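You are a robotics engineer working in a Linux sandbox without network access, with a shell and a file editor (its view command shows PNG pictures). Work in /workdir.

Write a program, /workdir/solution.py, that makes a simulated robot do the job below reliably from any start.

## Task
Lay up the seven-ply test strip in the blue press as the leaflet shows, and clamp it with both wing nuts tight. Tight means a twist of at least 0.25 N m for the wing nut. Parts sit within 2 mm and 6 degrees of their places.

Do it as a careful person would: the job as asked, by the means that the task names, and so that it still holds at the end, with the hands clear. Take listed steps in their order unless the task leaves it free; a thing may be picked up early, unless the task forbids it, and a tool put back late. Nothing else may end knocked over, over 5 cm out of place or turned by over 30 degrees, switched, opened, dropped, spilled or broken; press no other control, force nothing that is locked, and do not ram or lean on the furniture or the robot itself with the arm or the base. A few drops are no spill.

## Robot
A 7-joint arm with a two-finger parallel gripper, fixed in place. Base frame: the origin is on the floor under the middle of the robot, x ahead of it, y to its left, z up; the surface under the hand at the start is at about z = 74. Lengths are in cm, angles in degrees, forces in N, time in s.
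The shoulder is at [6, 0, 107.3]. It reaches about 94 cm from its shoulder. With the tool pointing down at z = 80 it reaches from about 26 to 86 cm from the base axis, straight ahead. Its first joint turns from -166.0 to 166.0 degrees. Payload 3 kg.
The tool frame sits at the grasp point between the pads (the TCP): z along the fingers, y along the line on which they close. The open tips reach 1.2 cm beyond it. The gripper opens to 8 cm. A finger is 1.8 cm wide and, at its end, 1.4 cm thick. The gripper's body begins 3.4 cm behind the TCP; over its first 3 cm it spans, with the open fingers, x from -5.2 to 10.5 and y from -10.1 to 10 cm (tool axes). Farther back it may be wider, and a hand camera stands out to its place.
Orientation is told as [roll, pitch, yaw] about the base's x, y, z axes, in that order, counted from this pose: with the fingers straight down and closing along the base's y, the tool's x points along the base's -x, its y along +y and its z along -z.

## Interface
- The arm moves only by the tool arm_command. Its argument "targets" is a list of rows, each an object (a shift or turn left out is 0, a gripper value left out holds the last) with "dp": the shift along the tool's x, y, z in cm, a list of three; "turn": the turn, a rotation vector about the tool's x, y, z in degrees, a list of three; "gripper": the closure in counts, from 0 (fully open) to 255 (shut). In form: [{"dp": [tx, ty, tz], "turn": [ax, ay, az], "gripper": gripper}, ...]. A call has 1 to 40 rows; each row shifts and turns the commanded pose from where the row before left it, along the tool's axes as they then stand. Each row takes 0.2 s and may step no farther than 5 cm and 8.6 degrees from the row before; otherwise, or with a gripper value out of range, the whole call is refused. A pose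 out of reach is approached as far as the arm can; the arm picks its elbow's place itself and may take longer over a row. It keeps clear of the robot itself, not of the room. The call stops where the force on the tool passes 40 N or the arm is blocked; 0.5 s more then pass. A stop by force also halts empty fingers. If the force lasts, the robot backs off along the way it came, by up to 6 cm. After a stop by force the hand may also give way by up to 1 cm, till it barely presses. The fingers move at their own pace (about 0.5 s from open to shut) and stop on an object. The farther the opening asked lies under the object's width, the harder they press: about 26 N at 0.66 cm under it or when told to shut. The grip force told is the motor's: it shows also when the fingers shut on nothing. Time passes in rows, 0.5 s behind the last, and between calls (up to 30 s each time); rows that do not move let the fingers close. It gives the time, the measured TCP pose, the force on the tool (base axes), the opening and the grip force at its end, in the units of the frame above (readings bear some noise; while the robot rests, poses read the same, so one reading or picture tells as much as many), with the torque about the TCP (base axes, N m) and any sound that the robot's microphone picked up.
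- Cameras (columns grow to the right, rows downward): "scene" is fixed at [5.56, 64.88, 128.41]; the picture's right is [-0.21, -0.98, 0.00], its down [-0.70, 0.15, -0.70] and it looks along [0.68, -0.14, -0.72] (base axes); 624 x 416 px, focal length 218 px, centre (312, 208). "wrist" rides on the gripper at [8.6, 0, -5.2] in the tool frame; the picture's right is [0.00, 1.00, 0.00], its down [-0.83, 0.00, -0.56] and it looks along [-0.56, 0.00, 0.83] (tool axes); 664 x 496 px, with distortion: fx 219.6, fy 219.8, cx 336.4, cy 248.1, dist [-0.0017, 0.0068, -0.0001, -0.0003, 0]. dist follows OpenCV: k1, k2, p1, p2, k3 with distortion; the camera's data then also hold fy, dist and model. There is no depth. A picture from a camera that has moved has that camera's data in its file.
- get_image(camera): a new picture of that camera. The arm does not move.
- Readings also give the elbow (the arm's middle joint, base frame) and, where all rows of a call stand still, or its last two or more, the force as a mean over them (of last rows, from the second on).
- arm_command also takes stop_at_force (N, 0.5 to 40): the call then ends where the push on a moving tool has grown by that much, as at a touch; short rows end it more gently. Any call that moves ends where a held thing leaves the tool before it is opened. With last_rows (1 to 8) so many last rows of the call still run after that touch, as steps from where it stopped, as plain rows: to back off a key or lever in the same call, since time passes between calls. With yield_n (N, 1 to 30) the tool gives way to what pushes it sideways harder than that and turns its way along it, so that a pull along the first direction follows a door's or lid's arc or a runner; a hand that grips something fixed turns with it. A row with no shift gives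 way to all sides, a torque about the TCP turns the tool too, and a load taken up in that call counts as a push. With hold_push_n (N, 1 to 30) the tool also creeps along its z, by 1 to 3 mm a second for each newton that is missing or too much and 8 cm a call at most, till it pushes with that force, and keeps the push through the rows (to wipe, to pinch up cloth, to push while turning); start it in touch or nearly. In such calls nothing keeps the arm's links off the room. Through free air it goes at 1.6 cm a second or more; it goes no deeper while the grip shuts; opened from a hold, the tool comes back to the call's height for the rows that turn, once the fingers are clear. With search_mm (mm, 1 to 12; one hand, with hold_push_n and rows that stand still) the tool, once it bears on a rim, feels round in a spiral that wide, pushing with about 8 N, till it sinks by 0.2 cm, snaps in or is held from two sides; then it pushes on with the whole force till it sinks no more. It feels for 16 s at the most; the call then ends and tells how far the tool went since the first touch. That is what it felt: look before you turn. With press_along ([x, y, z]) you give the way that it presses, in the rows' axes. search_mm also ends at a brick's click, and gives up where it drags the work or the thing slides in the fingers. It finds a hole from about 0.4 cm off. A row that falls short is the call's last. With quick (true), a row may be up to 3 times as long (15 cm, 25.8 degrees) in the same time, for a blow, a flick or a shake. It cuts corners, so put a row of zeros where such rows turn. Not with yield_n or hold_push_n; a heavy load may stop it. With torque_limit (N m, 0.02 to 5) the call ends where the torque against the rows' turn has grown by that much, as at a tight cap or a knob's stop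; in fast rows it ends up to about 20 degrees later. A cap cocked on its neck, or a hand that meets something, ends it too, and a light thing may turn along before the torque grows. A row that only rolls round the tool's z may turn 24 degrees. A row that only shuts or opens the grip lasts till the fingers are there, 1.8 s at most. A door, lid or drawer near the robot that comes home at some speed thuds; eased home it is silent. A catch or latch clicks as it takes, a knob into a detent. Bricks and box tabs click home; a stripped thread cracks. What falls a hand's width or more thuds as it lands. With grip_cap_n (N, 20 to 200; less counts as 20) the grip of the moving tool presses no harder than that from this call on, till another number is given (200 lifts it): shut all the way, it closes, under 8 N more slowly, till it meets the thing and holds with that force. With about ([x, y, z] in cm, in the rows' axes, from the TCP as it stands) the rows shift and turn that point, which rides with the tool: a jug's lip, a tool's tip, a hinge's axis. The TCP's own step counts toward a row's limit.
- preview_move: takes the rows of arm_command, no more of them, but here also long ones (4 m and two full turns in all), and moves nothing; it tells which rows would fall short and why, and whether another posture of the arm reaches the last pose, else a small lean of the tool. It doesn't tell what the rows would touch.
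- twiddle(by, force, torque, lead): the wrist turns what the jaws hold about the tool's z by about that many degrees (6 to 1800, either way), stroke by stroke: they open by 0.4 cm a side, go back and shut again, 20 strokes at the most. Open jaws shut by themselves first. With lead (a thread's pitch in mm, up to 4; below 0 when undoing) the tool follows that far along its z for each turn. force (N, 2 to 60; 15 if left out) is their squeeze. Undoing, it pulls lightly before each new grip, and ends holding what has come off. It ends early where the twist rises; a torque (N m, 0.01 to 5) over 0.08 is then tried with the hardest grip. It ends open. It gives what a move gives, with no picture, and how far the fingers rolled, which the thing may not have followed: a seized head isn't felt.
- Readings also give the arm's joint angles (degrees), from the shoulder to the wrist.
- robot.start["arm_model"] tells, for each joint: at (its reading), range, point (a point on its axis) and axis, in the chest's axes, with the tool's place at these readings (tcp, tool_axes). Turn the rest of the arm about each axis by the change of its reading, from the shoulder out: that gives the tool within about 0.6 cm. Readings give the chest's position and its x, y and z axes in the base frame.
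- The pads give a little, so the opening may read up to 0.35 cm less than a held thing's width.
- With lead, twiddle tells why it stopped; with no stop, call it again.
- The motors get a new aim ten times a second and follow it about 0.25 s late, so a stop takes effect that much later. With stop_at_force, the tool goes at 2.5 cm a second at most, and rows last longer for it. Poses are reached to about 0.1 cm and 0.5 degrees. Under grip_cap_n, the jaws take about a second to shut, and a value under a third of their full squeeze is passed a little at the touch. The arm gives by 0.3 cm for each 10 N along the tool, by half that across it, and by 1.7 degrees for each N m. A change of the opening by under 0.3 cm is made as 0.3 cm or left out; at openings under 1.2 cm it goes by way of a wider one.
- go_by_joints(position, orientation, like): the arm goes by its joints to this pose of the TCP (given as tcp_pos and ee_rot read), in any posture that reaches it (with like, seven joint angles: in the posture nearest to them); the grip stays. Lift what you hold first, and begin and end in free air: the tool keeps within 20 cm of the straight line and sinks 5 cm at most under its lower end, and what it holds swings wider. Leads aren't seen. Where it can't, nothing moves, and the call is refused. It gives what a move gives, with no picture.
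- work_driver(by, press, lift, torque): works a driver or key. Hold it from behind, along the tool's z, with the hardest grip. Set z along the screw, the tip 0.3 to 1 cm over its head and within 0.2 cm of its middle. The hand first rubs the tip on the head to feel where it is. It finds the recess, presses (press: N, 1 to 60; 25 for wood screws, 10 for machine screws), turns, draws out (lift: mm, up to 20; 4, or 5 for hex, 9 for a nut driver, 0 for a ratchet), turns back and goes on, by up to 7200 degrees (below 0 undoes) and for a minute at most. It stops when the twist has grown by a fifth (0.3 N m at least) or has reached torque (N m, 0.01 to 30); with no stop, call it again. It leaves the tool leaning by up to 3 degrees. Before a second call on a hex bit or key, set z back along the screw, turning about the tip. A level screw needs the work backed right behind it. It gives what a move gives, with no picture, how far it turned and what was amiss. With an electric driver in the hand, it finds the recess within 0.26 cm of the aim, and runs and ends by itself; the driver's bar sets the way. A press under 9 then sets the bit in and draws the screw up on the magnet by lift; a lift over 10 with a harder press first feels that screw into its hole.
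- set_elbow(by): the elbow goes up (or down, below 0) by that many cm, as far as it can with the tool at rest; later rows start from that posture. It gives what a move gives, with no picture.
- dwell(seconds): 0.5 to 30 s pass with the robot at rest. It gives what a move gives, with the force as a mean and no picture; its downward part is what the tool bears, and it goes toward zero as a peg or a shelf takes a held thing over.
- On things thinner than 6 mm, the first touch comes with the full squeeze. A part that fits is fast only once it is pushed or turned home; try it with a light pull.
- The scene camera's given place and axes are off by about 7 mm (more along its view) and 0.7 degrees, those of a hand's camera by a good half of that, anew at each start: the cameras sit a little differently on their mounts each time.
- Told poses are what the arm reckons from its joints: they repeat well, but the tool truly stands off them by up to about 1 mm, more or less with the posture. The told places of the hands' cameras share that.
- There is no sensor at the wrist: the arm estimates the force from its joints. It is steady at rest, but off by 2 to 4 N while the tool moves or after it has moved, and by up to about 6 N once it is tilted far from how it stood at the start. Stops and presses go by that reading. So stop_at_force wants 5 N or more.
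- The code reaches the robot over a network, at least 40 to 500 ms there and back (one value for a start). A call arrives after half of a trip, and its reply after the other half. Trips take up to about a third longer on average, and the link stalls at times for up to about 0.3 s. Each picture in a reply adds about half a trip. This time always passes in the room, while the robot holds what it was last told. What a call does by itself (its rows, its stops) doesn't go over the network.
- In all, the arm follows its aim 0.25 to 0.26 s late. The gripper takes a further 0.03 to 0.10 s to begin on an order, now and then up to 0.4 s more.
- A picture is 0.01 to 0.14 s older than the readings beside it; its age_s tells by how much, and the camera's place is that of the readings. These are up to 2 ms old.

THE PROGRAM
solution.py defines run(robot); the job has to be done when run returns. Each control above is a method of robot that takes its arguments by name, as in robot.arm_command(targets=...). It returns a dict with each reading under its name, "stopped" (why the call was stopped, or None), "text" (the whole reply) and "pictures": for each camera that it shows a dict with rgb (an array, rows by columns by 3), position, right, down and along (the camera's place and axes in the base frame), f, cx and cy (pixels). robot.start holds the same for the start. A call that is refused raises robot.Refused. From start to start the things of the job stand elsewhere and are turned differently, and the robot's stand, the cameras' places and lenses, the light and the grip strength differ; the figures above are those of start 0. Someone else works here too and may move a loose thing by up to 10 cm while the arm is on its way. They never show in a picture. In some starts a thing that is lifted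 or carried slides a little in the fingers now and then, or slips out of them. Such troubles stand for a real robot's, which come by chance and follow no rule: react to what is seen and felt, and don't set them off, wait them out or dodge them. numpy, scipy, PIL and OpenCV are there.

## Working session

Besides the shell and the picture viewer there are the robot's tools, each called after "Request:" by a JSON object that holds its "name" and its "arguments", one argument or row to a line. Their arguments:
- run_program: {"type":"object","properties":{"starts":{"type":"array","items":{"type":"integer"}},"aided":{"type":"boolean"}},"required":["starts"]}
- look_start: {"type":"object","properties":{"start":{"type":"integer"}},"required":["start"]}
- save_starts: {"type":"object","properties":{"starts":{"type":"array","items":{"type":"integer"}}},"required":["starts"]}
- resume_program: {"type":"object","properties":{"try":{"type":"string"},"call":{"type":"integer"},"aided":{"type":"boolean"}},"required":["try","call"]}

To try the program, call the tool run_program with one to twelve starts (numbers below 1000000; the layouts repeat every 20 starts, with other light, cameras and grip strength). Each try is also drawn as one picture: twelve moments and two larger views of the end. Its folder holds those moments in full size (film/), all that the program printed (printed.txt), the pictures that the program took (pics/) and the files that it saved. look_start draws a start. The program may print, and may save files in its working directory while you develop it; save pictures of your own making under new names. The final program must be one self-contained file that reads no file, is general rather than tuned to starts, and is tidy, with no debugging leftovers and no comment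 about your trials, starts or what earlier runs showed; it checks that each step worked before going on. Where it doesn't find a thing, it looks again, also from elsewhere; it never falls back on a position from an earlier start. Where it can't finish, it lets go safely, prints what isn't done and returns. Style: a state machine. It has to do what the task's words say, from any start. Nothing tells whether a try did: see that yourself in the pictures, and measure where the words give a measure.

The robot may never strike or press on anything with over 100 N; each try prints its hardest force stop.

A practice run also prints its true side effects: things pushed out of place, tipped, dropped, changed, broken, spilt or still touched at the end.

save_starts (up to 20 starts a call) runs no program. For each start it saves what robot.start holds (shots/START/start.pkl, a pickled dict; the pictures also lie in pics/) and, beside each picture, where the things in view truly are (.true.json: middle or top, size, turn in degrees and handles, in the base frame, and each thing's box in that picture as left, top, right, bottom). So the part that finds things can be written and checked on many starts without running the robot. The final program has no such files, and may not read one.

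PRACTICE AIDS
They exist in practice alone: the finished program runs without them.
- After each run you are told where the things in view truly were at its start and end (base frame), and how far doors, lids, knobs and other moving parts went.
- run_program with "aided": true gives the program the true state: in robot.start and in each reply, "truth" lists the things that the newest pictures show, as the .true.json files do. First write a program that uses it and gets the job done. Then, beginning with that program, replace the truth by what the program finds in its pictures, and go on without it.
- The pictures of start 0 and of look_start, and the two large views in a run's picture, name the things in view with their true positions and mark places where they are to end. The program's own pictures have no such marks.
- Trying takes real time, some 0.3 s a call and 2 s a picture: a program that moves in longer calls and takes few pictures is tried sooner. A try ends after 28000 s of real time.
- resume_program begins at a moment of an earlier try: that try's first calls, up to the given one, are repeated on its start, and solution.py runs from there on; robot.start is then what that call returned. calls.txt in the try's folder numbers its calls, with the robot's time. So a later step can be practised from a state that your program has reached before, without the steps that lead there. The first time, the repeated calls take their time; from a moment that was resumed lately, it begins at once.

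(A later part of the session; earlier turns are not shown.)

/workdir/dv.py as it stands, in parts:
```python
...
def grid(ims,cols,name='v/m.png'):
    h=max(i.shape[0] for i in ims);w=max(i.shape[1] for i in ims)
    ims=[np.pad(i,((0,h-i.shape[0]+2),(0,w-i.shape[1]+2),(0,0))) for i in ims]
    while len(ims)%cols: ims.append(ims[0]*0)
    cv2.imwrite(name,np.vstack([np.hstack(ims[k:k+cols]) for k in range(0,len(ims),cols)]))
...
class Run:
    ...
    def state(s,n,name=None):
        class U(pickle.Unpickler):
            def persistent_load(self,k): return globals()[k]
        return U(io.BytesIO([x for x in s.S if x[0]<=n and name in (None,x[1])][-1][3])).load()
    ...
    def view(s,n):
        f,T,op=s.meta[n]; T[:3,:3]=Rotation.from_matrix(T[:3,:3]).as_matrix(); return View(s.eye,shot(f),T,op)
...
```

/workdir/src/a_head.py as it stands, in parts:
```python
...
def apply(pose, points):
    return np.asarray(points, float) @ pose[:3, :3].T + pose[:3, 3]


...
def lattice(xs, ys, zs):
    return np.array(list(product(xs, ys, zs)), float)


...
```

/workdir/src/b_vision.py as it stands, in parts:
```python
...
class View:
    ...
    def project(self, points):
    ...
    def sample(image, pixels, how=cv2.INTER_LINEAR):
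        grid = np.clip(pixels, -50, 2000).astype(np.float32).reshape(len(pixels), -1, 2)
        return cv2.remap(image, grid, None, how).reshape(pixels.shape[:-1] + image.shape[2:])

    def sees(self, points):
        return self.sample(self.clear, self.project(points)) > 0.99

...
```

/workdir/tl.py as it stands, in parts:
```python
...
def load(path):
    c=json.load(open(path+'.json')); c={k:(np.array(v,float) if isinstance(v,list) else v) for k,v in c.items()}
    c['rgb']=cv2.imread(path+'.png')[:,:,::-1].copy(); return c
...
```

```bash
cd /workdir && cat dv.py | head -60; ls runs | tail -34 | tr '\n' ' '; ls runs/038_start211
```

```text
import glob,json,pickle,sys,time,numpy as np,cv2
np.set_printoptions(precision=2,suppress=True,linewidth=170)
for _f in sorted(glob.glob('/workdir/src/[a-y]_*.py')): exec(compile(open(_f).read(),_f,'exec'))
log=print; STOP=STOP2=False
def shot(path):
    c=json.load(open(path+'.json')); c['rgb']=cv2.imread(path+'.png')[:,:,::-1].copy(); return c
def oldview(eye,path,op=8.0):
    c=shot(path); T=shift(*c['position']); T[:3,:3]=np.array([c['right'],c['down'],c['along']]).T
    M=shift(8.63,0,-5.13); a=np.radians(34.2); M[:3,:3]=np.array([[0,1,0],[-np.cos(a),0,-np.sin(a)],[-np.sin(a),0,np.cos(a)]]).T
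    return View(eye,c,T@inv(M),op)
def grid(ims,cols,name='v/m.png'):
    h=max(i.shape[0] for i in ims);w=max(i.shape[1] for i in ims)
    ims=[np.pad(i,((0,h-i.shape[0]+2),(0,w-i.shape[1]+2),(0,0))) for i in ims]
    while len(ims)%cols: ims.append(ims[0]*0)
    cv2.imwrite(name,np.vstack([np.hstack(ims[k:k+cols]) for k in range(0,len(ims),cols)]))
def draw(v,things,sc=1,crop=None,mask=True):
    im=v.rgb[:,:,::-1]*((0.6+0.4*v.clear[...,None]) if mask else 1); im=cv2.resize(np.clip(im,0,255).astype(np.uint8),None,fx=sc,fy=sc,interpolation=cv2.INTER_CUBIC)
    for t in things:
        if t.kind is NUT:
            for s in solids(NUT):
                cv2.polylines(im,[cv2.convexHull(np.round(((v.project(apply(t.pose,s))+.5)*sc-.5)*16).astype(np.int32))],True,(0,255,0),1,cv2.LINE_AA,4)
            continue
        P=outline(t.kind)[0] if t.kind is not LEAFLET else np.c_[np.linspace(-21,21,40),np.zeros((40,2))]
        for p in (v.project(apply(t.pose,P))+.5)*sc-.5:
            if abs(p).max()<5000: cv2.circle(im,(int(round(p[0])),int(round(p[1]))),0 if sc<2 else 1,(0,255,0),-1)
    if crop is not None: im=im[int(crop[1]*sc):int(crop[3]*sc),int(crop[0]*sc):int(crop[2]*sc)]
    return im
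import re,io
class Run:
    def __init__(s,name):
        s.dir=glob.glob('/workdir/runs/'+name)[0]; L=open(s.dir+'/log.txt').read().split('\n')
        V=[l.split(None,2)[1:] for l in L if l.startswith('   view')]; F=sorted(glob.glob(s.dir+'/pics/*wrist.png'))
        F=F[len(F)-len(V):]
        s.meta={int(v[0]):(f[:-4],np.vstack([np.reshape(json.loads(v[1].rsplit(' ',1)[0]),(3,4)),[0,0,0,1]]),float(v[1].rsplit(' ',1)[1])) for v,f in zip(V,F)}
        s.S=pickle.load(open(s.dir+'/states.pkl','rb')); s.eye=s.state(10**9)[1]['eye']
    def state(s,n,name=None):
        class U(pickle.Unpickler):
            def persistent_load(self,k): return globals()[k]
        return U(io.BytesIO([x for x in s.S if x[0]<=n and name in (None,x[1])][-1][3])).load()
    def job(s,n,name=None):
        d,a,nm=s.state(n,name)
        class R: start=pickle.load(open('/workdir/shots/0/start.pkl','rb')); Refused=KeyError
        j=Job(R); j.__dict__.update(d); j.arm.__dict__.update(a); j.planner.bench=j.bench; j.arm.eye=s.eye; return j
    def view(s,n):
        f,T,op=s.meta[n]; T[:3,:3]=Rotation.from_matrix(T[:3,:3]).as_matrix(); return View(s.eye,shot(f),T,op)
    def show(s,ns,things=(),cols=3,sc=1,crop=None):
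        ims=[]
        for n in ns:
            im=draw(s.view(n),things,sc,crop,False).copy(); cv2.putText(im,str(n),(4,18),0,.6,(0,255,0),2); ims.append(im)
        grid(ims,cols)
def pan(v,F,w,h,res=.04,gain=1.5,tick=1):
    gx,gy=np.meshgrid(np.arange(-w/2,w/2,res),np.arange(-h/2,h/2,res)); im=v.sample(v.rgb,v.project(apply(F,np.dstack([gx,gy,gx*0]))),cv2.INTER_CUBIC)
    im=np.clip(im*gain,0,255).astype(np.uint8)[:,:,::-1].copy()
    for x in range(-int(w/2),int(w/2)+1):
        for y in range(-int(h/2),int(h/2)+1):
            if x%tick==0 and y%tick==0: cv2.circle(im,(int(round((x+w/2)/res)),int(round((y+h/2)/res))),2 if x==0 or y==0 else 1,(0,255,0) if x%5==0 and y%5==0 else (0,0,255),-1)
    return im
030_start136 031_start124 032_start200 032_start201 032_start202 032_start203 032_start204 032_start205 032_start206 032_start209 032_start216 032_start224 033_start207 033_start208 033_start210 033_start211 033_start212 033_start213 033_start214 033_start215 033_start217 033_start218 033_start219 033_start229 038_start211 038_start302 038_start321 038_start331 038_start339 038_start343 038_start353 038_start365 038_start367 038_start372 calls.txt
film
film.png
log.txt
pics
printed.txt
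solution.py
states.pkl
```

```bash
cd /workdir && cat > leaf.py <<'EOF'
from dv import *
ims=[]
for n in range(200,220):
    R=Run('03[23]_start%d'%n); d=R.state(10**9)[0]; L=d['bench'].leaflet
    if L is None: print(n,'no leaflet'); continue
    best=None
    pts=apply(L.pose,lattice(np.linspace(-20,20,9),np.linspace(-13,13,7),[0]))
    for k in sorted(R.meta)[:22]:
        v=R.view(k); px=v.project(pts); ok=v.sees(pts)
        sc=ok.mean()**3*cv2.contourArea(cv2.convexHull(px[ok].astype(np.float32))) if ok.sum()>3 else 0
        if best is None or sc>best[0]: best=(sc,v)
    v=best[1]; gx,gy=np.meshgrid(np.arange(21,-21,-.1),np.arange(-14.5,14.5,.1))
    im=v.sample(v.rgb,v.project(apply(L.pose,np.dstack([gx,gy,gx*0]))),cv2.INTER_CUBIC)
    im=np.clip(im*230/np.percentile(im,80),0,255).astype(np.uint8)[:,:,::-1].copy(); cv2.putText(im,str(n),(4,18),0,.6,(0,160,0),2); ims.append(im)
grid(ims,4,'v/leaf.png')
EOF
python leaf.py
```

```text
(no output)
```

View /workdir/v/leaf.png

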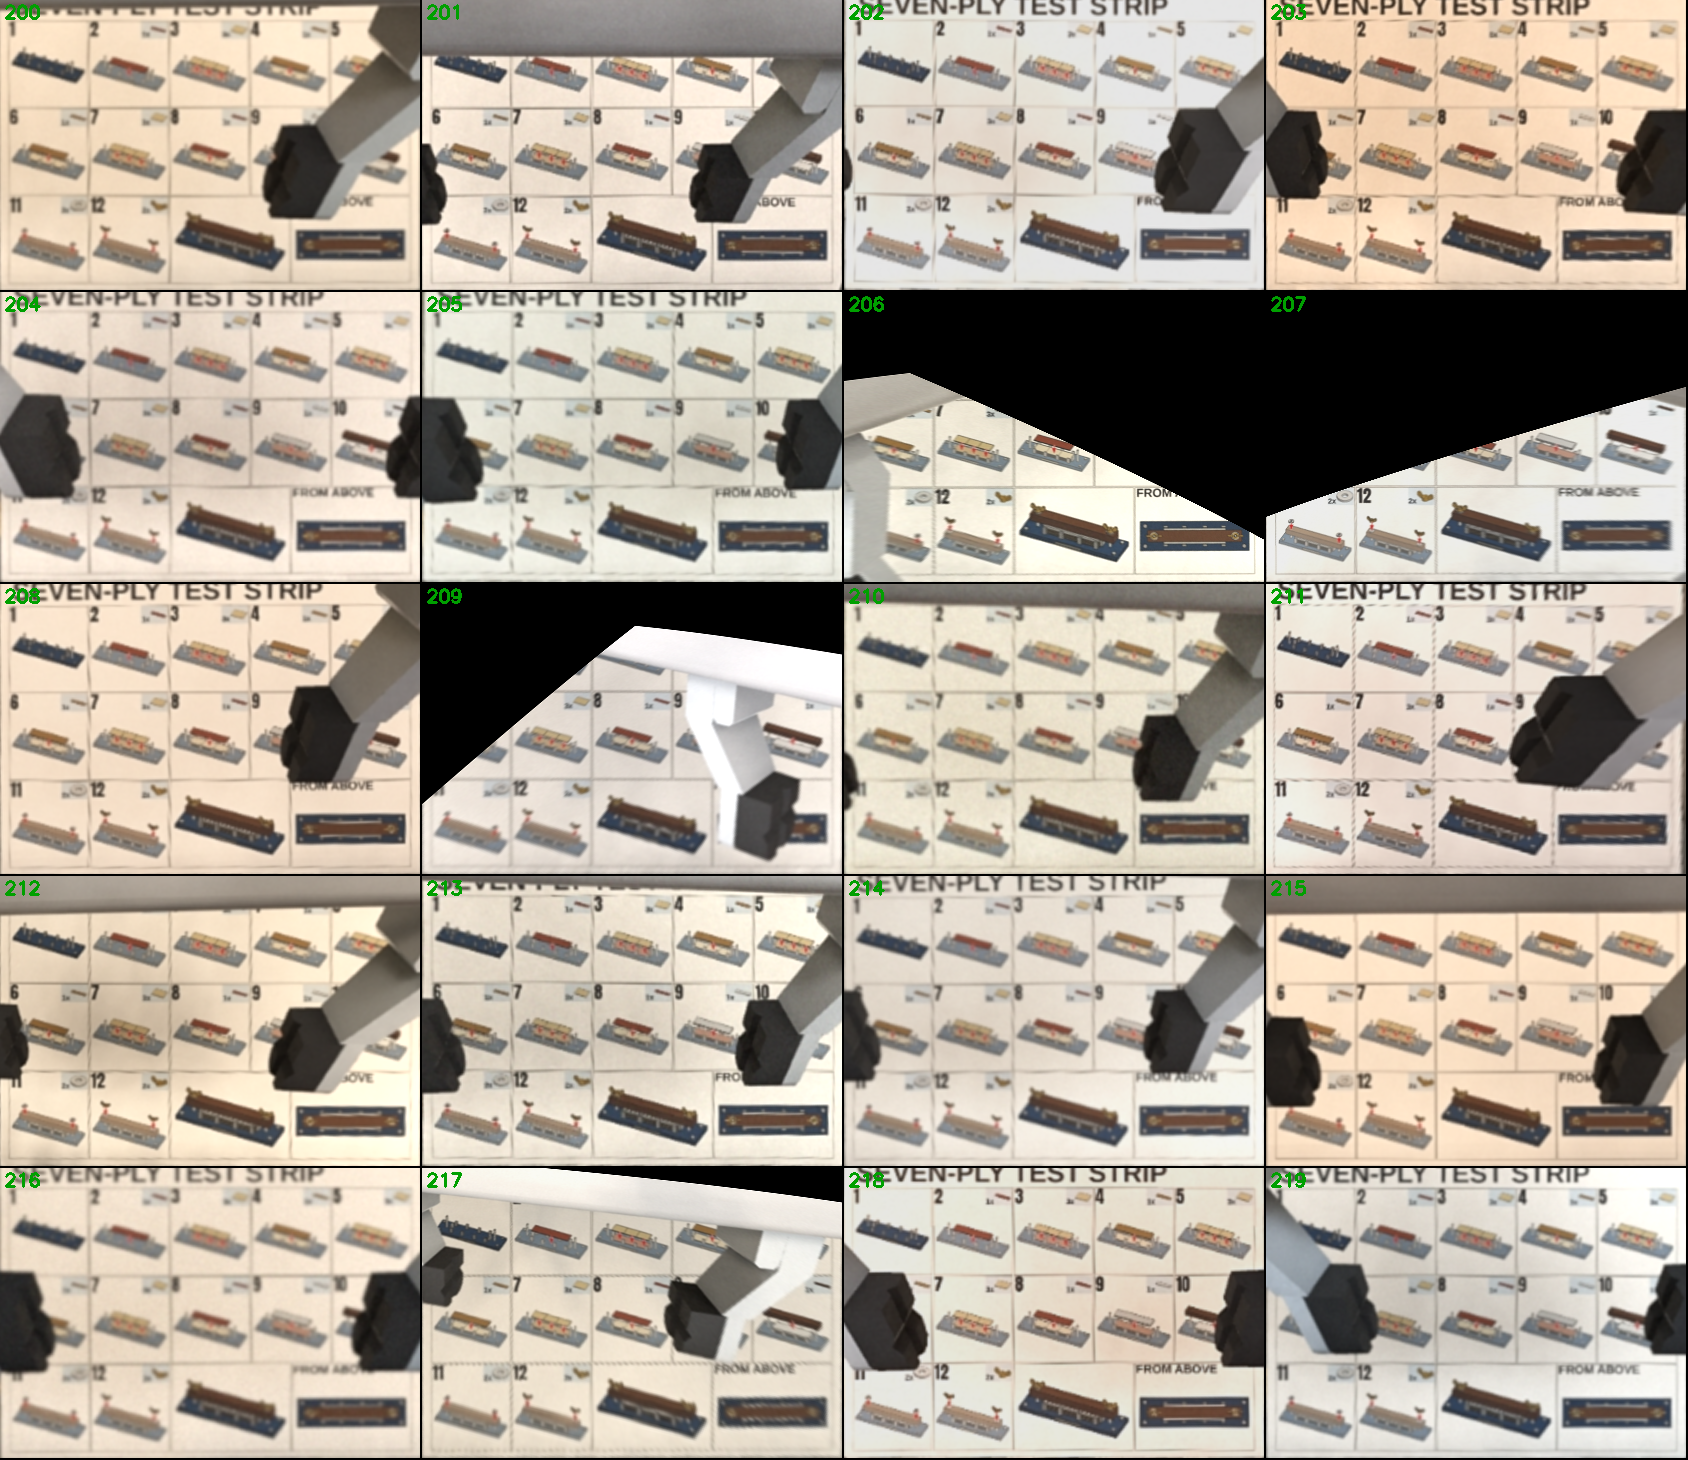

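Request:
{"name": "run_program", "arguments": {
  "starts": [400,401,402,403,404,405,406,407,408,409]
}}

```text
start 400: the program ran to its end; ended at 1386 s after 720 calls; force stops 0; side effects: none; picture: runs/039_start400/film.png
truly, at the start (base frame, cm): face veneer middle [66.5, -4.2, 75.9], turned -51.0 degrees; crossband middle [10.3, 50.8, 76.0], turned -43.0 degrees; crossband middle [17.2, 44.8, 76.0], turned -41.0 degrees; crossband middle [24.2, 38.8, 76.0], turned -42.0 degrees; core veneer middle [72.7, 1.1, 75.9], turned -49.0 degrees; crossband middle [15.7, 57.1, 76.0], turned -38.0 degrees; crossband middle [22.6, 51.1, 76.0], turned -40.0 degrees; crossband middle [29.6, 45.0, 76.0], turned -41.0 degrees; core veneer middle [85.3, 11.6, 75.9], turned -50.0 degrees; crossband middle [21.1, 63.3, 76.0], turned -43.0 degrees; crossband middle [28.1, 57.3, 76.0], turned -42.0 degrees; crossband middle [35.0, 51.3, 76.0], turned -39.0 degrees; face veneer middle [78.8, 6.6, 75.9], turned -50.0 degrees; pressure plate middle [42.3, 21.0, 74.5], turned -39.0 degrees; clamp beam middle [45.4, 28.3, 75.5], turned -45.0 degrees; thick washer middle [28.2, 73.4, 75.8], turned -33.0 degrees
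truly, at the end (base frame, cm): face veneer middle [56.3, 33.6, 75.9], turned -45.0 degrees; crossband middle [56.2, 33.7, 76.3], turned -45.0 degrees; crossband middle [51.2, 38.6, 76.3], turned -45.0 degrees; core veneer middle [56.3, 33.6, 76.6], turned -45.0 degrees; crossband middle [56.2, 33.7, 76.9], turned -45.0 degrees; crossband middle [51.2, 38.6, 76.9], turned -45.0 degrees; crossband middle [56.1, 33.6, 77.5], turned -45.0 degrees; crossband middle [51.2, 38.6, 77.6], turned -45.0 degrees; face veneer middle [56.3, 33.5, 77.9], turned -45.0 degrees; pressure plate middle [56.3, 33.5, 78.5], turned -45.0 degrees; clamp beam middle [56.3, 33.5, 80.5], turned -45.0 degrees; thick washer middle [46.5, 43.4, 82.2], turned -47.0 degrees; wing nut middle [46.5, 43.3, 83.7], turned 132.0 degrees; wide stick board middle [22.6, 51.1, 74.9], turned -41.0 degrees; nut board middle [36.5, 67.9, 74.8], turned -33.0 degrees; leaflet middle [83.3, 48.6, 87.3], turned -42.0 degrees
Setback: the move was stopped: stopped in row 4: the held thing left the tool; the commanded pose is now the measured one.
Done: the strip is clamped, with twists of 0.81 and 0.61 N m.

start 401: the program ran to its end; ended at 1673 s after 867 calls; force stops 1, the hardest at 40 N; side effects: none; picture: runs/039_start401/film.png
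truly, at the start (base frame, cm): face veneer middle [66.9, -2.8, 75.9], turned -34.0 degrees; crossband middle [6.0, 58.8, 76.0], turned -52.0 degrees; crossband middle [12.0, 51.8, 76.0], turned -50.0 degrees; crossband middle [18.0, 44.8, 76.0], turned -51.0 degrees; core veneer middle [71.3, 4.1, 75.9], turned -32.0 degrees; crossband middle [12.4, 64.2, 76.0], turned -47.0 degrees; crossband middle [18.3, 57.2, 76.0], turned -49.0 degrees; crossband middle [24.3, 50.2, 76.0], turned -49.0 degrees; core veneer middle [80.3, 17.8, 75.9], turned -33.0 degrees; crossband middle [18.7, 69.6, 76.0], turned -52.0 degrees; crossband middle [24.6, 62.6, 76.0], turned -51.0 degrees; crossband middle [30.6, 55.6, 76.0], turned -48.0 degrees; face veneer middle [75.6, 11.1, 75.9], turned -33.0 degrees; pressure plate middle [40.2, 23.2, 74.5], turned -44.0 degrees; clamp beam middle [45.9, 29.2, 75.5], turned -50.0 degrees; thick washer middle [25.3, 76.9, 75.8], turned -44.0 degrees
truly, at the end (base frame, cm): crossband middle [47.7, 42.2, 77.6], turned -45.0 degrees; crossband middle [52.7, 37.2, 77.6], turned 135.0 degrees; pressure plate middle [52.7, 37.1, 78.5], turned -45.0 degrees; clamp beam middle [52.8, 37.1, 80.5], turned -45.0 degrees; thick washer middle [42.9, 46.9, 82.2], turned -63.0 degrees; wing nut middle [42.9, 46.9, 83.7], turned -165.0 degrees; nut board middle [32.2, 69.9, 74.8], turned -43.0 degrees; wide stick board middle [18.3, 57.2, 74.9], turned -49.0 degrees; leaflet middle [74.7, 50.5, 87.3], turned -46.0 degrees
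Setback: the move was stopped: stopped in row 6: the held thing left the tool; the commanded pose is now the measured one.
Setback: the move was stopped: the held thing left the tool; the commanded pose is now the measured one.
Setback: the move was stopped: stopped in row 6: the held thing left the tool; the commanded pose is now the measured one.
Setback: the move was stopped: the held thing left the tool; the commanded pose is now the measured one.
Setback: the wing nut is not where it was.
Done: the strip is clamped, with twists of 0.63 and 0.87 N m.

start 402: the program ran to its end; ended at 1599 s after 817 calls; force stops 0; side effects: none; picture: runs/039_start402/film.png
truly, at the start (base frame, cm): face veneer middle [66.1, 3.9, 75.9], turned -49.0 degrees; crossband middle [9.0, 53.5, 76.0], turned -48.0 degrees; crossband middle [15.4, 47.0, 76.0], turned -45.0 degrees; crossband middle [21.9, 40.4, 76.0], turned -46.0 degrees; core veneer middle [72.1, 9.5, 75.9], turned -47.0 degrees; crossband middle [14.8, 59.3, 76.0], turned -43.0 degrees; crossband middle [21.3, 52.8, 76.0], turned -45.0 degrees; crossband middle [27.8, 46.3, 76.0], turned -45.0 degrees; core veneer middle [84.3, 20.4, 75.9], turned -48.0 degrees; crossband middle [20.7, 65.2, 76.0], turned -48.0 degrees; crossband middle [27.2, 58.7, 76.0], turned -47.0 degrees; crossband middle [33.7, 52.1, 76.0], turned -44.0 degrees; face veneer middle [78.0, 15.1, 75.9], turned -48.0 degrees; pressure plate middle [37.8, 25.7, 74.5], turned -48.0 degrees; clamp beam middle [47.1, 28.0, 75.5], turned -39.0 degrees; thick washer middle [22.5, 76.0, 75.8], turned -46.0 degrees
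truly, at the end (base frame, cm): face veneer middle [52.7, 37.2, 75.9], turned -45.0 degrees; crossband middle [47.7, 42.1, 76.9], turned -45.0 degrees; crossband middle [52.6, 37.2, 76.3], turned -45.0 degrees; crossband middle [47.7, 42.1, 76.3], turned -45.0 degrees; core veneer middle [52.7, 37.2, 76.6], turned -45.0 degrees; crossband middle [57.7, 32.1, 76.9], turned 135.0 degrees; crossband middle [52.6, 37.2, 76.9], turned -45.0 degrees; crossband middle [57.7, 32.1, 76.3], turned 135.0 degrees; core veneer middle [52.7, 37.2, 77.2], turned -45.0 degrees; crossband middle [57.7, 32.1, 77.5], turned 135.0 degrees; crossband middle [52.6, 37.2, 77.6], turned -45.0 degrees; crossband middle [47.7, 42.2, 77.6], turned 135.0 degrees; face veneer middle [52.7, 37.2, 77.9], turned -45.0 degrees; pressure plate middle [52.7, 37.2, 78.5], turned -45.0 degrees; clamp beam middle [52.7, 37.2, 80.5], turned -45.0 degrees; thick washer middle [42.9, 46.9, 82.2], turned -67.0 degrees
Setback: the move was stopped: the held thing left the tool; the commanded pose is now the measured one.
Setback: the move was stopped: stopped in row 5: the held thing left the tool; the commanded pose is now the measured one.
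Done: the strip is clamped, with twists of 0.77 and 0.99 N m.

start 403: the program ran to its end; ended at 1697 s after 820 calls; force stops 0; side effects: none; picture: runs/039_start403/film.png
truly, at the start (base frame, cm): face veneer middle [42.3, -40.4, 75.9], turned -86.0 degrees; crossband middle [37.4, 39.7, 76.0], turned -90.0 degrees; crossband middle [37.7, 30.6, 76.0], turned -88.0 degrees; crossband middle [38.1, 21.4, 76.0], turned -89.0 degrees; core veneer middle [50.4, -39.5, 75.9], turned -84.0 degrees; crossband middle [45.7, 40.0, 76.0], turned -86.0 degrees; crossband middle [46.0, 30.9, 76.0], turned -87.0 degrees; crossband middle [46.4, 21.7, 76.0], turned -88.0 degrees; core veneer middle [66.8, -38.1, 75.9], turned -85.0 degrees; crossband middle [54.0, 40.3, 76.0], turned -90.0 degrees; crossband middle [54.3, 31.1, 76.0], turned -89.0 degrees; crossband middle [54.6, 22.0, 76.0], turned -86.0 degrees; face veneer middle [58.6, -38.6, 75.9], turned -85.0 degrees; pressure plate middle [41.3, 1.5, 74.5], turned -90.0 degrees; clamp beam middle [49.2, -2.4, 75.5], turned -89.0 degrees; thick washer middle [77.3, 39.3, 75.8], turned -84.0 degrees
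truly, at the end (base frame, cm): face veneer middle [58.6, -6.0, 75.9], turned -90.0 degrees; crossband middle [58.5, 1.1, 76.9], turned -90.0 degrees; crossband middle [58.5, 1.1, 76.3], turned -90.0 degrees; core veneer middle [58.5, -6.1, 76.6], turned -90.0 degrees; crossband middle [58.5, 1.1, 77.5], turned -90.0 degrees; core veneer middle [58.5, -6.0, 77.2], turned -90.0 degrees; crossband middle [58.5, -5.9, 77.5], turned -90.0 degrees; face veneer middle [58.5, -6.0, 77.9], turned -90.0 degrees; pressure plate middle [58.5, -6.0, 78.5], turned -90.0 degrees; clamp beam middle [58.5, -6.1, 80.5], turned -90.0 degrees; thick washer middle [58.5, -19.8, 82.2], turned -145.0 degrees; thick washer middle [58.6, 7.8, 82.2], turned -114.0 degrees; wing nut middle [50.2, 7.0, 75.3], turned 54.0 degrees; wing nut middle [58.5, 7.8, 84.6], turned 0.0 degrees; wide stick board middle [46.0, 30.9, 74.9], turned -88.0 degrees; leaflet middle [85.9, -7.5, 87.3], turned -79.0 degrees
Setback: the move was stopped: stopped in row 5: the held thing left the tool; the commanded pose is now the measured one.
Setback: the move was stopped: the held thing left the tool; the commanded pose is now the measured one.
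Setback: no wing nut can be taken.
Setback: no wing nut can be taken.
Setback: no wing nut can be taken.
Setback: no wing nut can be taken.
Setback: no wing nut can be taken.
Setback: no wing nut can be taken.
Setback: no wing nut can be taken.
Setback: no wing nut can be taken.
Setback: no wing nut can be taken.
Setback: no wing nut can be taken.
Setback: no wing nut can be taken.
Setback: no wing nut can be taken.
Setback: no wing nut can be taken.
Setback: no wing nut can be taken.
Setback: no wing nut can be taken.
Not done: wing nut 2, tightening the nuts.

start 404: the program ran to its end; ended at 1671 s after 817 calls; force stops 0; side effects: none; picture: runs/039_start404/film.png
truly, at the start (base frame, cm): face veneer middle [66.5, 7.9, 75.9], turned -62.0 degrees; crossband middle [11.0, 62.1, 76.0], turned -51.0 degrees; crossband middle [17.1, 55.2, 76.0], turned -49.0 degrees; crossband middle [23.2, 48.3, 76.0], turned -50.0 degrees; core veneer middle [73.6, 12.0, 75.9], turned -60.0 degrees; crossband middle [17.3, 67.6, 76.0], turned -46.0 degrees; crossband middle [23.4, 60.7, 76.0], turned -48.0 degrees; crossband middle [29.4, 53.7, 76.0], turned -49.0 degrees; core veneer middle [88.0, 19.9, 75.9], turned -61.0 degrees; crossband middle [23.5, 73.0, 76.0], turned -51.0 degrees; crossband middle [29.6, 66.1, 76.0], turned -50.0 degrees; crossband middle [35.7, 59.2, 76.0], turned -47.0 degrees; face veneer middle [80.7, 16.2, 75.9], turned -61.0 degrees; pressure plate middle [36.4, 33.4, 74.5], turned -41.0 degrees; clamp beam middle [49.1, 33.1, 75.5], turned -51.0 degrees; thick washer middle [29.9, 82.2, 75.8], turned -40.0 degrees
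truly, at the end (base frame, cm): face veneer middle [56.2, 40.7, 75.9], turned -45.0 degrees; core veneer middle [56.2, 40.7, 76.6], turned -45.0 degrees; crossband middle [51.3, 45.7, 77.6], turned -45.0 degrees; core veneer middle [56.2, 40.7, 77.2], turned -45.0 degrees; pressure plate middle [56.2, 40.7, 78.5], turned -45.0 degrees; clamp beam middle [56.3, 40.7, 80.5], turned -45.0 degrees; thick washer middle [46.4, 50.4, 82.3], turned -54.0 degrees; wing nut middle [46.5, 50.4, 83.7], turned -147.0 degrees; wide stick board middle [23.4, 60.7, 74.9], turned -49.0 degrees; nut board middle [37.6, 75.7, 74.8], turned -40.0 degrees; leaflet middle [77.4, 62.0, 87.3], turned -46.0 degrees
Setback: the move was stopped: stopped in row 6: the held thing left the tool; the commanded pose is now the measured one.
Done: the strip is clamped, with twists of 0.58 and 0.79 N m.

start 405: the program ran to its end; ended at 1542 s after 741 calls; force stops 0; side effects: none; picture: runs/039_start405/film.png
truly, at the start (base frame, cm): face veneer middle [41.6, -32.9, 75.9], turned -74.0 degrees; crossband middle [33.8, 57.6, 76.0], turned -91.0 degrees; crossband middle [34.1, 48.4, 76.0], turned -89.0 degrees; crossband middle [34.3, 39.2, 76.0], turned -90.0 degrees; core veneer middle [49.4, -30.4, 75.9], turned -72.0 degrees; crossband middle [42.1, 57.8, 76.0], turned -86.0 degrees; crossband middle [42.4, 48.6, 76.0], turned -88.0 degrees; crossband middle [42.6, 39.4, 76.0], turned -88.0 degrees; core veneer middle [65.1, -25.7, 75.9], turned -73.0 degrees; crossband middle [50.4, 58.0, 76.0], turned -91.0 degrees; crossband middle [50.7, 48.8, 76.0], turned -90.0 degrees; crossband middle [50.9, 39.6, 76.0], turned -87.0 degrees; face veneer middle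 [57.2, -27.8, 75.9], turned -73.0 degrees; pressure plate middle [34.0, 3.0, 74.5], turned -98.0 degrees; clamp beam middle [43.3, 8.5, 75.5], turned -88.0 degrees; thick washer middle [62.4, 58.7, 75.8], turned -93.0 degrees
truly, at the end (base frame, cm): pressure plate middle [53.5, 9.0, 78.5], turned -90.0 degrees; clamp beam middle [53.6, 8.9, 80.5], turned -90.0 degrees; thick washer middle [53.5, 22.8, 82.2], turned -122.0 degrees; wing nut middle [53.5, 22.8, 83.7], turned -38.0 degrees; wing nut middle [53.5, -4.8, 83.7], turned 83.0 degrees; leaflet middle [83.7, 9.9, 87.3], turned -99.0 degrees; nut board middle [61.9, 48.8, 74.8], turned -93.0 degrees; wide stick board middle [42.4, 48.6, 74.9], turned -88.0 degrees
Setback: the wing nut is not where it was.
Done: the strip is clamped, with twists of 0.69 and 0.56 N m.

start 406: the program ran to its end; ended at 1397 s after 723 calls; force stops 1, the hardest at 40 N; side effects: none; picture: runs/039_start406/film.png
truly, at the start (base frame, cm): face veneer middle [58.2, 3.5, 75.9], turned -71.0 degrees; crossband middle [-1.4, 59.3, 76.0], turned -52.0 degrees; crossband middle [4.7, 52.4, 76.0], turned -49.0 degrees; crossband middle [10.7, 45.4, 76.0], turned -50.0 degrees; core veneer middle [65.9, 6.4, 75.9], turned -69.0 degrees; crossband middle [4.9, 64.7, 76.0], turned -47.0 degrees; crossband middle [10.9, 57.8, 76.0], turned -49.0 degrees; crossband middle [17.0, 50.8, 76.0], turned -49.0 degrees; core veneer middle [81.3, 12.0, 75.9], turned -70.0 degrees; crossband middle [11.2, 70.2, 76.0], turned -52.0 degrees; crossband middle [17.2, 63.2, 76.0], turned -51.0 degrees; crossband middle [23.2, 56.3, 76.0], turned -47.0 degrees; face veneer middle [73.5, 9.4, 75.9], turned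 -70.0 degrees; pressure plate middle [27.8, 27.4, 74.5], turned -48.0 degrees; clamp beam middle [39.9, 27.4, 75.5], turned -40.0 degrees; thick washer middle [25.8, 74.9, 75.8], turned -48.0 degrees
truly, at the end (base frame, cm): core veneer middle [45.6, 37.1, 77.2], turned -45.0 degrees; face veneer middle [45.6, 37.2, 77.9], turned -45.0 degrees; pressure plate middle [45.6, 37.2, 78.5], turned -45.0 degrees; clamp beam middle [45.6, 37.2, 80.5], turned -45.0 degrees; thick washer middle [55.4, 27.3, 82.2], turned -93.0 degrees; thick washer middle [35.8, 46.8, 82.3], turned -63.0 degrees; wing nut middle [55.4, 27.4, 83.7], turned -18.0 degrees; wing nut middle [35.9, 46.9, 83.8], turned -89.0 degrees; long stick board middle [69.7, 7.8, 74.9], turned -70.0 degrees; leaflet middle [66.2, 58.0, 87.3], turned -49.0 degrees
Done: the strip is clamped, with twists of 0.58 and 0.71 N m.

start 407: the program ran to its end; ended at 1537 s after 742 calls; force stops 0; side effects: none; picture: runs/039_start407/film.png
truly, at the start (base frame, cm): face veneer middle [66.7, 2.0, 75.9], turned -38.0 degrees; crossband middle [2.1, 56.8, 76.0], turned -52.0 degrees; crossband middle [8.0, 49.7, 76.0], turned -50.0 degrees; crossband middle [14.0, 42.7, 76.0], turned -51.0 degrees; core veneer middle [71.6, 8.6, 75.9], turned -37.0 degrees; crossband middle [8.4, 62.1, 76.0], turned -47.0 degrees; crossband middle [14.4, 55.1, 76.0], turned -49.0 degrees; crossband middle [20.3, 48.1, 76.0], turned -50.0 degrees; core veneer middle [81.6, 21.6, 75.9], turned -38.0 degrees; crossband middle [14.7, 67.5, 76.0], turned -52.0 degrees; crossband middle [20.7, 60.5, 76.0], turned -51.0 degrees; crossband middle [26.6, 53.5, 76.0], turned -48.0 degrees; face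 veneer middle [76.4, 15.2, 75.9], turned -38.0 degrees; pressure plate middle [36.4, 18.2, 74.5], turned -42.0 degrees; clamp beam middle [35.8, 31.7, 75.5], turned -46.0 degrees; thick washer middle [19.1, 80.3, 75.8], turned -52.0 degrees
truly, at the end (base frame, cm): face veneer middle [45.7, 37.1, 75.9], turned -45.0 degrees; crossband middle [40.6, 42.1, 76.9], turned -45.0 degrees; crossband middle [45.5, 37.2, 76.3], turned -45.0 degrees; crossband middle [40.6, 42.1, 76.3], turned -45.0 degrees; core veneer middle [45.7, 37.1, 76.6], turned -45.0 degrees; crossband middle [40.6, 42.1, 77.6], turned -45.0 degrees; crossband middle [45.6, 37.2, 76.9], turned -45.0 degrees; crossband middle [50.6, 32.1, 76.3], turned 135.0 degrees; core veneer middle [45.7, 37.1, 77.2], turned -45.0 degrees; crossband middle [50.6, 32.1, 77.5], turned 135.0 degrees; crossband middle [45.5, 37.2, 77.6], turned -45.0 degrees; crossband middle [50.6, 32.1, 76.9], turned -45.0 degrees; face veneer middle [45.7, 37.1, 77.9], turned -45.0 degrees; pressure plate middle [45.6, 37.1, 78.5], turned -45.0 degrees; clamp beam middle [45.7, 37.1, 80.5], turned -45.0 degrees; thick washer middle [35.8, 46.8, 82.3], turned -67.0 degrees
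Setback: something is in the way of the fingers.
Done: the strip is clamped, with twists of 0.57 and 0.57 N m.

start 408: the program ran to its end; ended at 1503 s after 737 calls; force stops 0; side effects: none; picture: runs/039_start408/film.png
truly, at the start (base frame, cm): face veneer middle [48.3, 11.8, 75.9], turned -57.0 degrees; crossband middle [-4.2, 60.2, 76.0], turned -45.0 degrees; crossband middle [2.6, 54.0, 76.0], turned -43.0 degrees; crossband middle [9.4, 47.7, 76.0], turned -44.0 degrees; core veneer middle [55.0, 16.5, 75.9], turned -55.0 degrees; crossband middle [1.4, 66.3, 76.0], turned -40.0 degrees; crossband middle [8.2, 60.1, 76.0], turned -42.0 degrees; crossband middle [15.0, 53.9, 76.0], turned -42.0 degrees; core veneer middle [68.7, 25.5, 75.9], turned -56.0 degrees; crossband middle [7.0, 72.4, 76.0], turned -45.0 degrees; crossband middle [13.8, 66.2, 76.0], turned -44.0 degrees; crossband middle [20.6, 60.0, 76.0], turned -41.0 degrees; face veneer middle [61.7, 21.2, 75.9], turned -56.0 degrees; pressure plate middle [25.4, 31.2, 74.5], turned 139.0 degrees; clamp beam middle [30.1, 36.4, 75.5], turned -44.0 degrees; thick washer middle [13.6, 79.5, 75.8], turned -46.0 degrees
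truly, at the end (base frame, cm): pressure plate middle [38.6, 44.2, 78.5], turned 135.0 degrees; clamp beam middle [38.5, 44.2, 80.5], turned -45.0 degrees; thick washer middle [28.7, 54.0, 82.2], turned -66.0 degrees; wing nut middle [48.3, 34.4, 83.7], turned 59.0 degrees; wing nut middle [28.8, 54.0, 83.7], turned -173.0 degrees; nut board middle [20.5, 72.3, 74.8], turned -46.0 degrees; wide stick board middle [8.2, 60.1, 74.9], turned -42.0 degrees; leaflet middle [63.8, 59.7, 87.3], turned -50.0 degrees
Done: the strip is clamped, with twists of 0.70 and 0.58 N m.

start 409: the program ran to its end; ended at 1706 s after 849 calls; force stops 0; side effects: none; picture: runs/039_start409/film.png
truly, at the start (base frame, cm): face veneer middle [66.6, 7.5, 75.9], turned -52.0 degrees; crossband middle [1.7, 54.7, 76.0], turned -43.0 degrees; crossband middle [8.7, 48.7, 76.0], turned -41.0 degrees; crossband middle [15.7, 42.8, 76.0], turned -42.0 degrees; core veneer middle [72.9, 12.7, 75.9], turned -50.0 degrees; crossband middle [7.1, 61.0, 76.0], turned -38.0 degrees; crossband middle [14.1, 55.0, 76.0], turned -40.0 degrees; crossband middle [21.1, 49.1, 76.0], turned -40.0 degrees; core veneer middle [85.7, 23.0, 75.9], turned -51.0 degrees; crossband middle [12.4, 67.3, 76.0], turned -43.0 degrees; crossband middle [19.4, 61.4, 76.0], turned -42.0 degrees; crossband middle [26.4, 55.4, 76.0], turned -39.0 degrees; face veneer middle [79.2, 18.0, 75.9], turned -51.0 degrees; pressure plate middle [57.6, 39.9, 74.5], turned -51.0 degrees; clamp beam middle [34.1, 27.3, 75.5], turned -58.0 degrees; thick washer middle [16.7, 76.0, 75.8], turned -44.0 degrees
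truly, at the end (base frame, cm): face veneer middle [45.6, 37.2, 75.9], turned -45.0 degrees; core veneer middle [45.6, 37.1, 76.6], turned -45.0 degrees; crossband middle [50.6, 32.1, 76.3], turned 135.0 degrees; core veneer middle [45.6, 37.1, 77.2], turned -45.0 degrees; crossband middle [50.6, 32.1, 77.5], turned 135.0 degrees; crossband middle [50.6, 32.1, 76.9], turned 135.0 degrees; face veneer middle [45.6, 37.2, 77.9], turned -45.0 degrees; pressure plate middle [45.6, 37.2, 78.5], turned -45.0 degrees; clamp beam middle [45.6, 37.1, 80.5], turned -45.0 degrees; thick washer middle [55.4, 27.3, 82.2], turned -91.0 degrees; thick washer middle [35.8, 46.9, 82.3], turned -64.0 degrees; wing nut middle [35.9, 46.9, 83.7], turned -115.0 degrees; wing nut middle [55.4, 27.4, 83.7], turned -129.0 degrees; long stick board middle [76.1, 15.3, 74.9], turned -51.0 degrees; leaflet middle [62.2, 57.7, 87.3], turned -43.0 degrees
Setback: the wing nut is not where it was.
Done: the strip is clamped, with twists of 0.56 and 0.74 N m.
```

View /workdir/runs/039_start403/film.png

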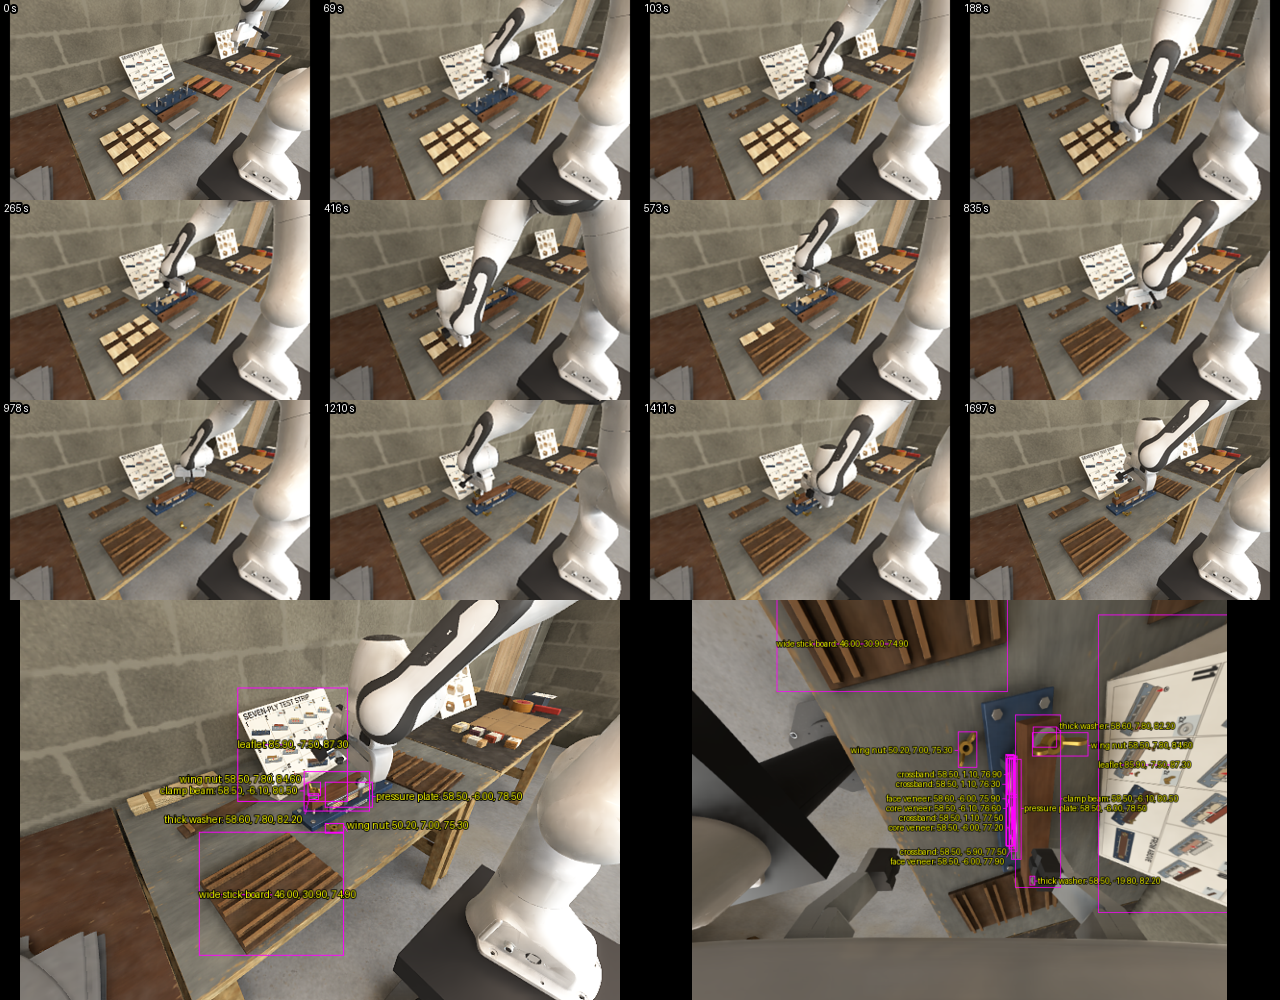

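```bash
cd /workdir; cp solution.py final_039.py; ls runs/039_start403 runs/039_start403/pics | tail -30 | tr '\n' ' '; tail -150 runs/039_start403/calls.txt | awk '{printf "%s:%s:%s ", $1,$2,substr($4,1,3)}'; grep -i -n "force stop\|40 N" runs/039_start401/printed.txt runs/039_start406/printed.txt runs/039_start401/calls.txt | head
```

```text
842_wrist.json 842_wrist.png 844_wrist.json 844_wrist.png 846_wrist.json 846_wrist.png 851_wrist.json 851_wrist.png 853_wrist.json 853_wrist.png 855_wrist.json 855_wrist.png 859_wrist.json 859_wrist.png 861_wrist.json 861_wrist.png 863_wrist.json 863_wrist.png 868_wrist.json 868_wrist.png 870_wrist.json 870_wrist.png 872_wrist.json 872_wrist.png 875_wrist.json 875_wrist.png 877_wrist.json 877_wrist.png 879_wrist.json 879_wrist.png 671:1379.6:get 672:1382.9:go_ 673:1383.3:get 674:1386.4:dwe 675:1387.7:arm 676:1388.8:arm 677:1390.7:go_ 678:1391.1:get 679:1394.4:go_ 680:1394.8:get 681:1398.1:go_ 682:1398.5:get 683:1409.5:arm 684:1411.3:go_ 685:1411.8:get 686:1415.0:go_ 687:1415.4:get 688:1418.8:go_ 689:1419.2:get 690:1422.1:dwe 691:1423.4:arm 692:1424.5:arm 693:1426.3:go_ 694:1426.7:get 695:1430.0:go_ 696:1430.4:get 697:1433.8:go_ 698:1434.2:get 699:1445.0:arm 700:1446.8:go_ 701:1447.2:get 702:1450.5:go_ 703:1450.9:get 704:1454.1:go_ 705:1454.5:get 706:1457.8:dwe 707:1459.1:arm 708:1460.2:arm 709:1462.8:go_ 710:1463.2:get 711:1466.5:go_ 712:1466.9:get 713:1470.1:go_ 714:1470.5:get 715:1480.2:arm 716:1481.6:go_ 717:1482.0:get 718:1485.3:go_ 719:1485.7:get 720:1488.9:go_ 721:1489.3:get 722:1491.9:dwe 723:1493.2:arm 724:1494.3:arm 725:1496.1:go_ 726:1496.5:get 727:1499.8:go_ 728:1500.2:get 729:1503.5:go_ 730:1503.9:get 731:1512.4:arm 732:1514.2:go_ 733:1514.6:get 734:1517.9:go_ 735:1518.3:get 736:1521.5:go_ 737:1521.9:get 738:1524.5:dwe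 739:1525.8:arm 740:1526.8:arm 741:1528.7:go_ 742:1529.1:get 743:1532.4:go_ 744:1532.8:get 745:1536.0:go_ 746:1536.4:get 747:1545.1:arm 748:1546.9:go_ 749:1547.3:get 750:1550.6:go_ 751:1551.0:get 752:1554.2:go_ 753:1554.6:get 754:1557.2:dwe 755:1558.5:arm 756:1559.6:arm 757:1562.2:go_ 758:1562.6:get 759:1565.8:go_ 760:1566.2:get 761:1569.5:go_ 762:1569.9:get 763:1578.3:arm 764:1579.7:go_ 765:1580.1:get 766:1583.4:go_ 767:1583.8:get 768:1587.1:go_ 769:1587.5:get 770:1590.1:dwe 771:1591.4:arm 772:1592.5:arm 773:1594.3:go_ 774:1594.7:get 775:1598.0:go_ 776:1598.4:get 777:1601.7:go_ 778:1602.1:get 779:1613.2:arm 780:1615.0:go_ 781:1615.4:get 782:1618.7:go_ 783:1619.1:get 784:1622.4:go_ 785:1622.8:get 786:1626.1:dwe 787:1627.4:arm 788:1628.5:arm 789:1630.3:go_ 790:1630.7:get 791:1634.0:go_ 792:1634.4:get 793:1637.7:go_ 794:1638.0:get 795:1648.3:arm 796:1650.1:go_ 797:1650.5:get 798:1653.8:go_ 799:1654.2:get 800:1657.4:go_ 801:1657.8:get 802:1660.4:dwe 803:1661.7:arm 804:1662.8:arm 805:1665.3:go_ 806:1665.7:get 807:1669.0:go_ 808:1669.4:get 809:1672.7:go_ 810:1673.1:get 811:1682.3:arm 812:1683.7:go_ 813:1684.1:get 814:1687.4:go_ 815:1687.8:get 816:1691.0:go_ 817:1691.5:get 818:1694.0:arm 819:1695.1:arm 820:1696.6:arm 
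```

```bash
cd /workdir && python - <<'EOF'
import glob,cv2,json,numpy as np
from dv import grid
F=sorted(glob.glob('runs/039_start403/pics/*wrist.png'))[-6:]
ims=[]
for f in F:
    c=json.load(open(f[:-4]+'.json')); im=cv2.imread(f)
    p=np.array([50.2,7.0,75.3])-c['position']; u=c['cx']+c['f']*(p@c['right'])/(p@c['along']); v=c['cy']+c['f']*(p@c['down'])/(p@c['along'])
    cr=cv2.getRectSubPix(im,(150,130),(u,v)); ims.append(cv2.resize(cr,None,fx=3,fy=3,interpolation=cv2.INTER_CUBIC))
grid(ims,3)
EOF
```

```text
(no output)
```

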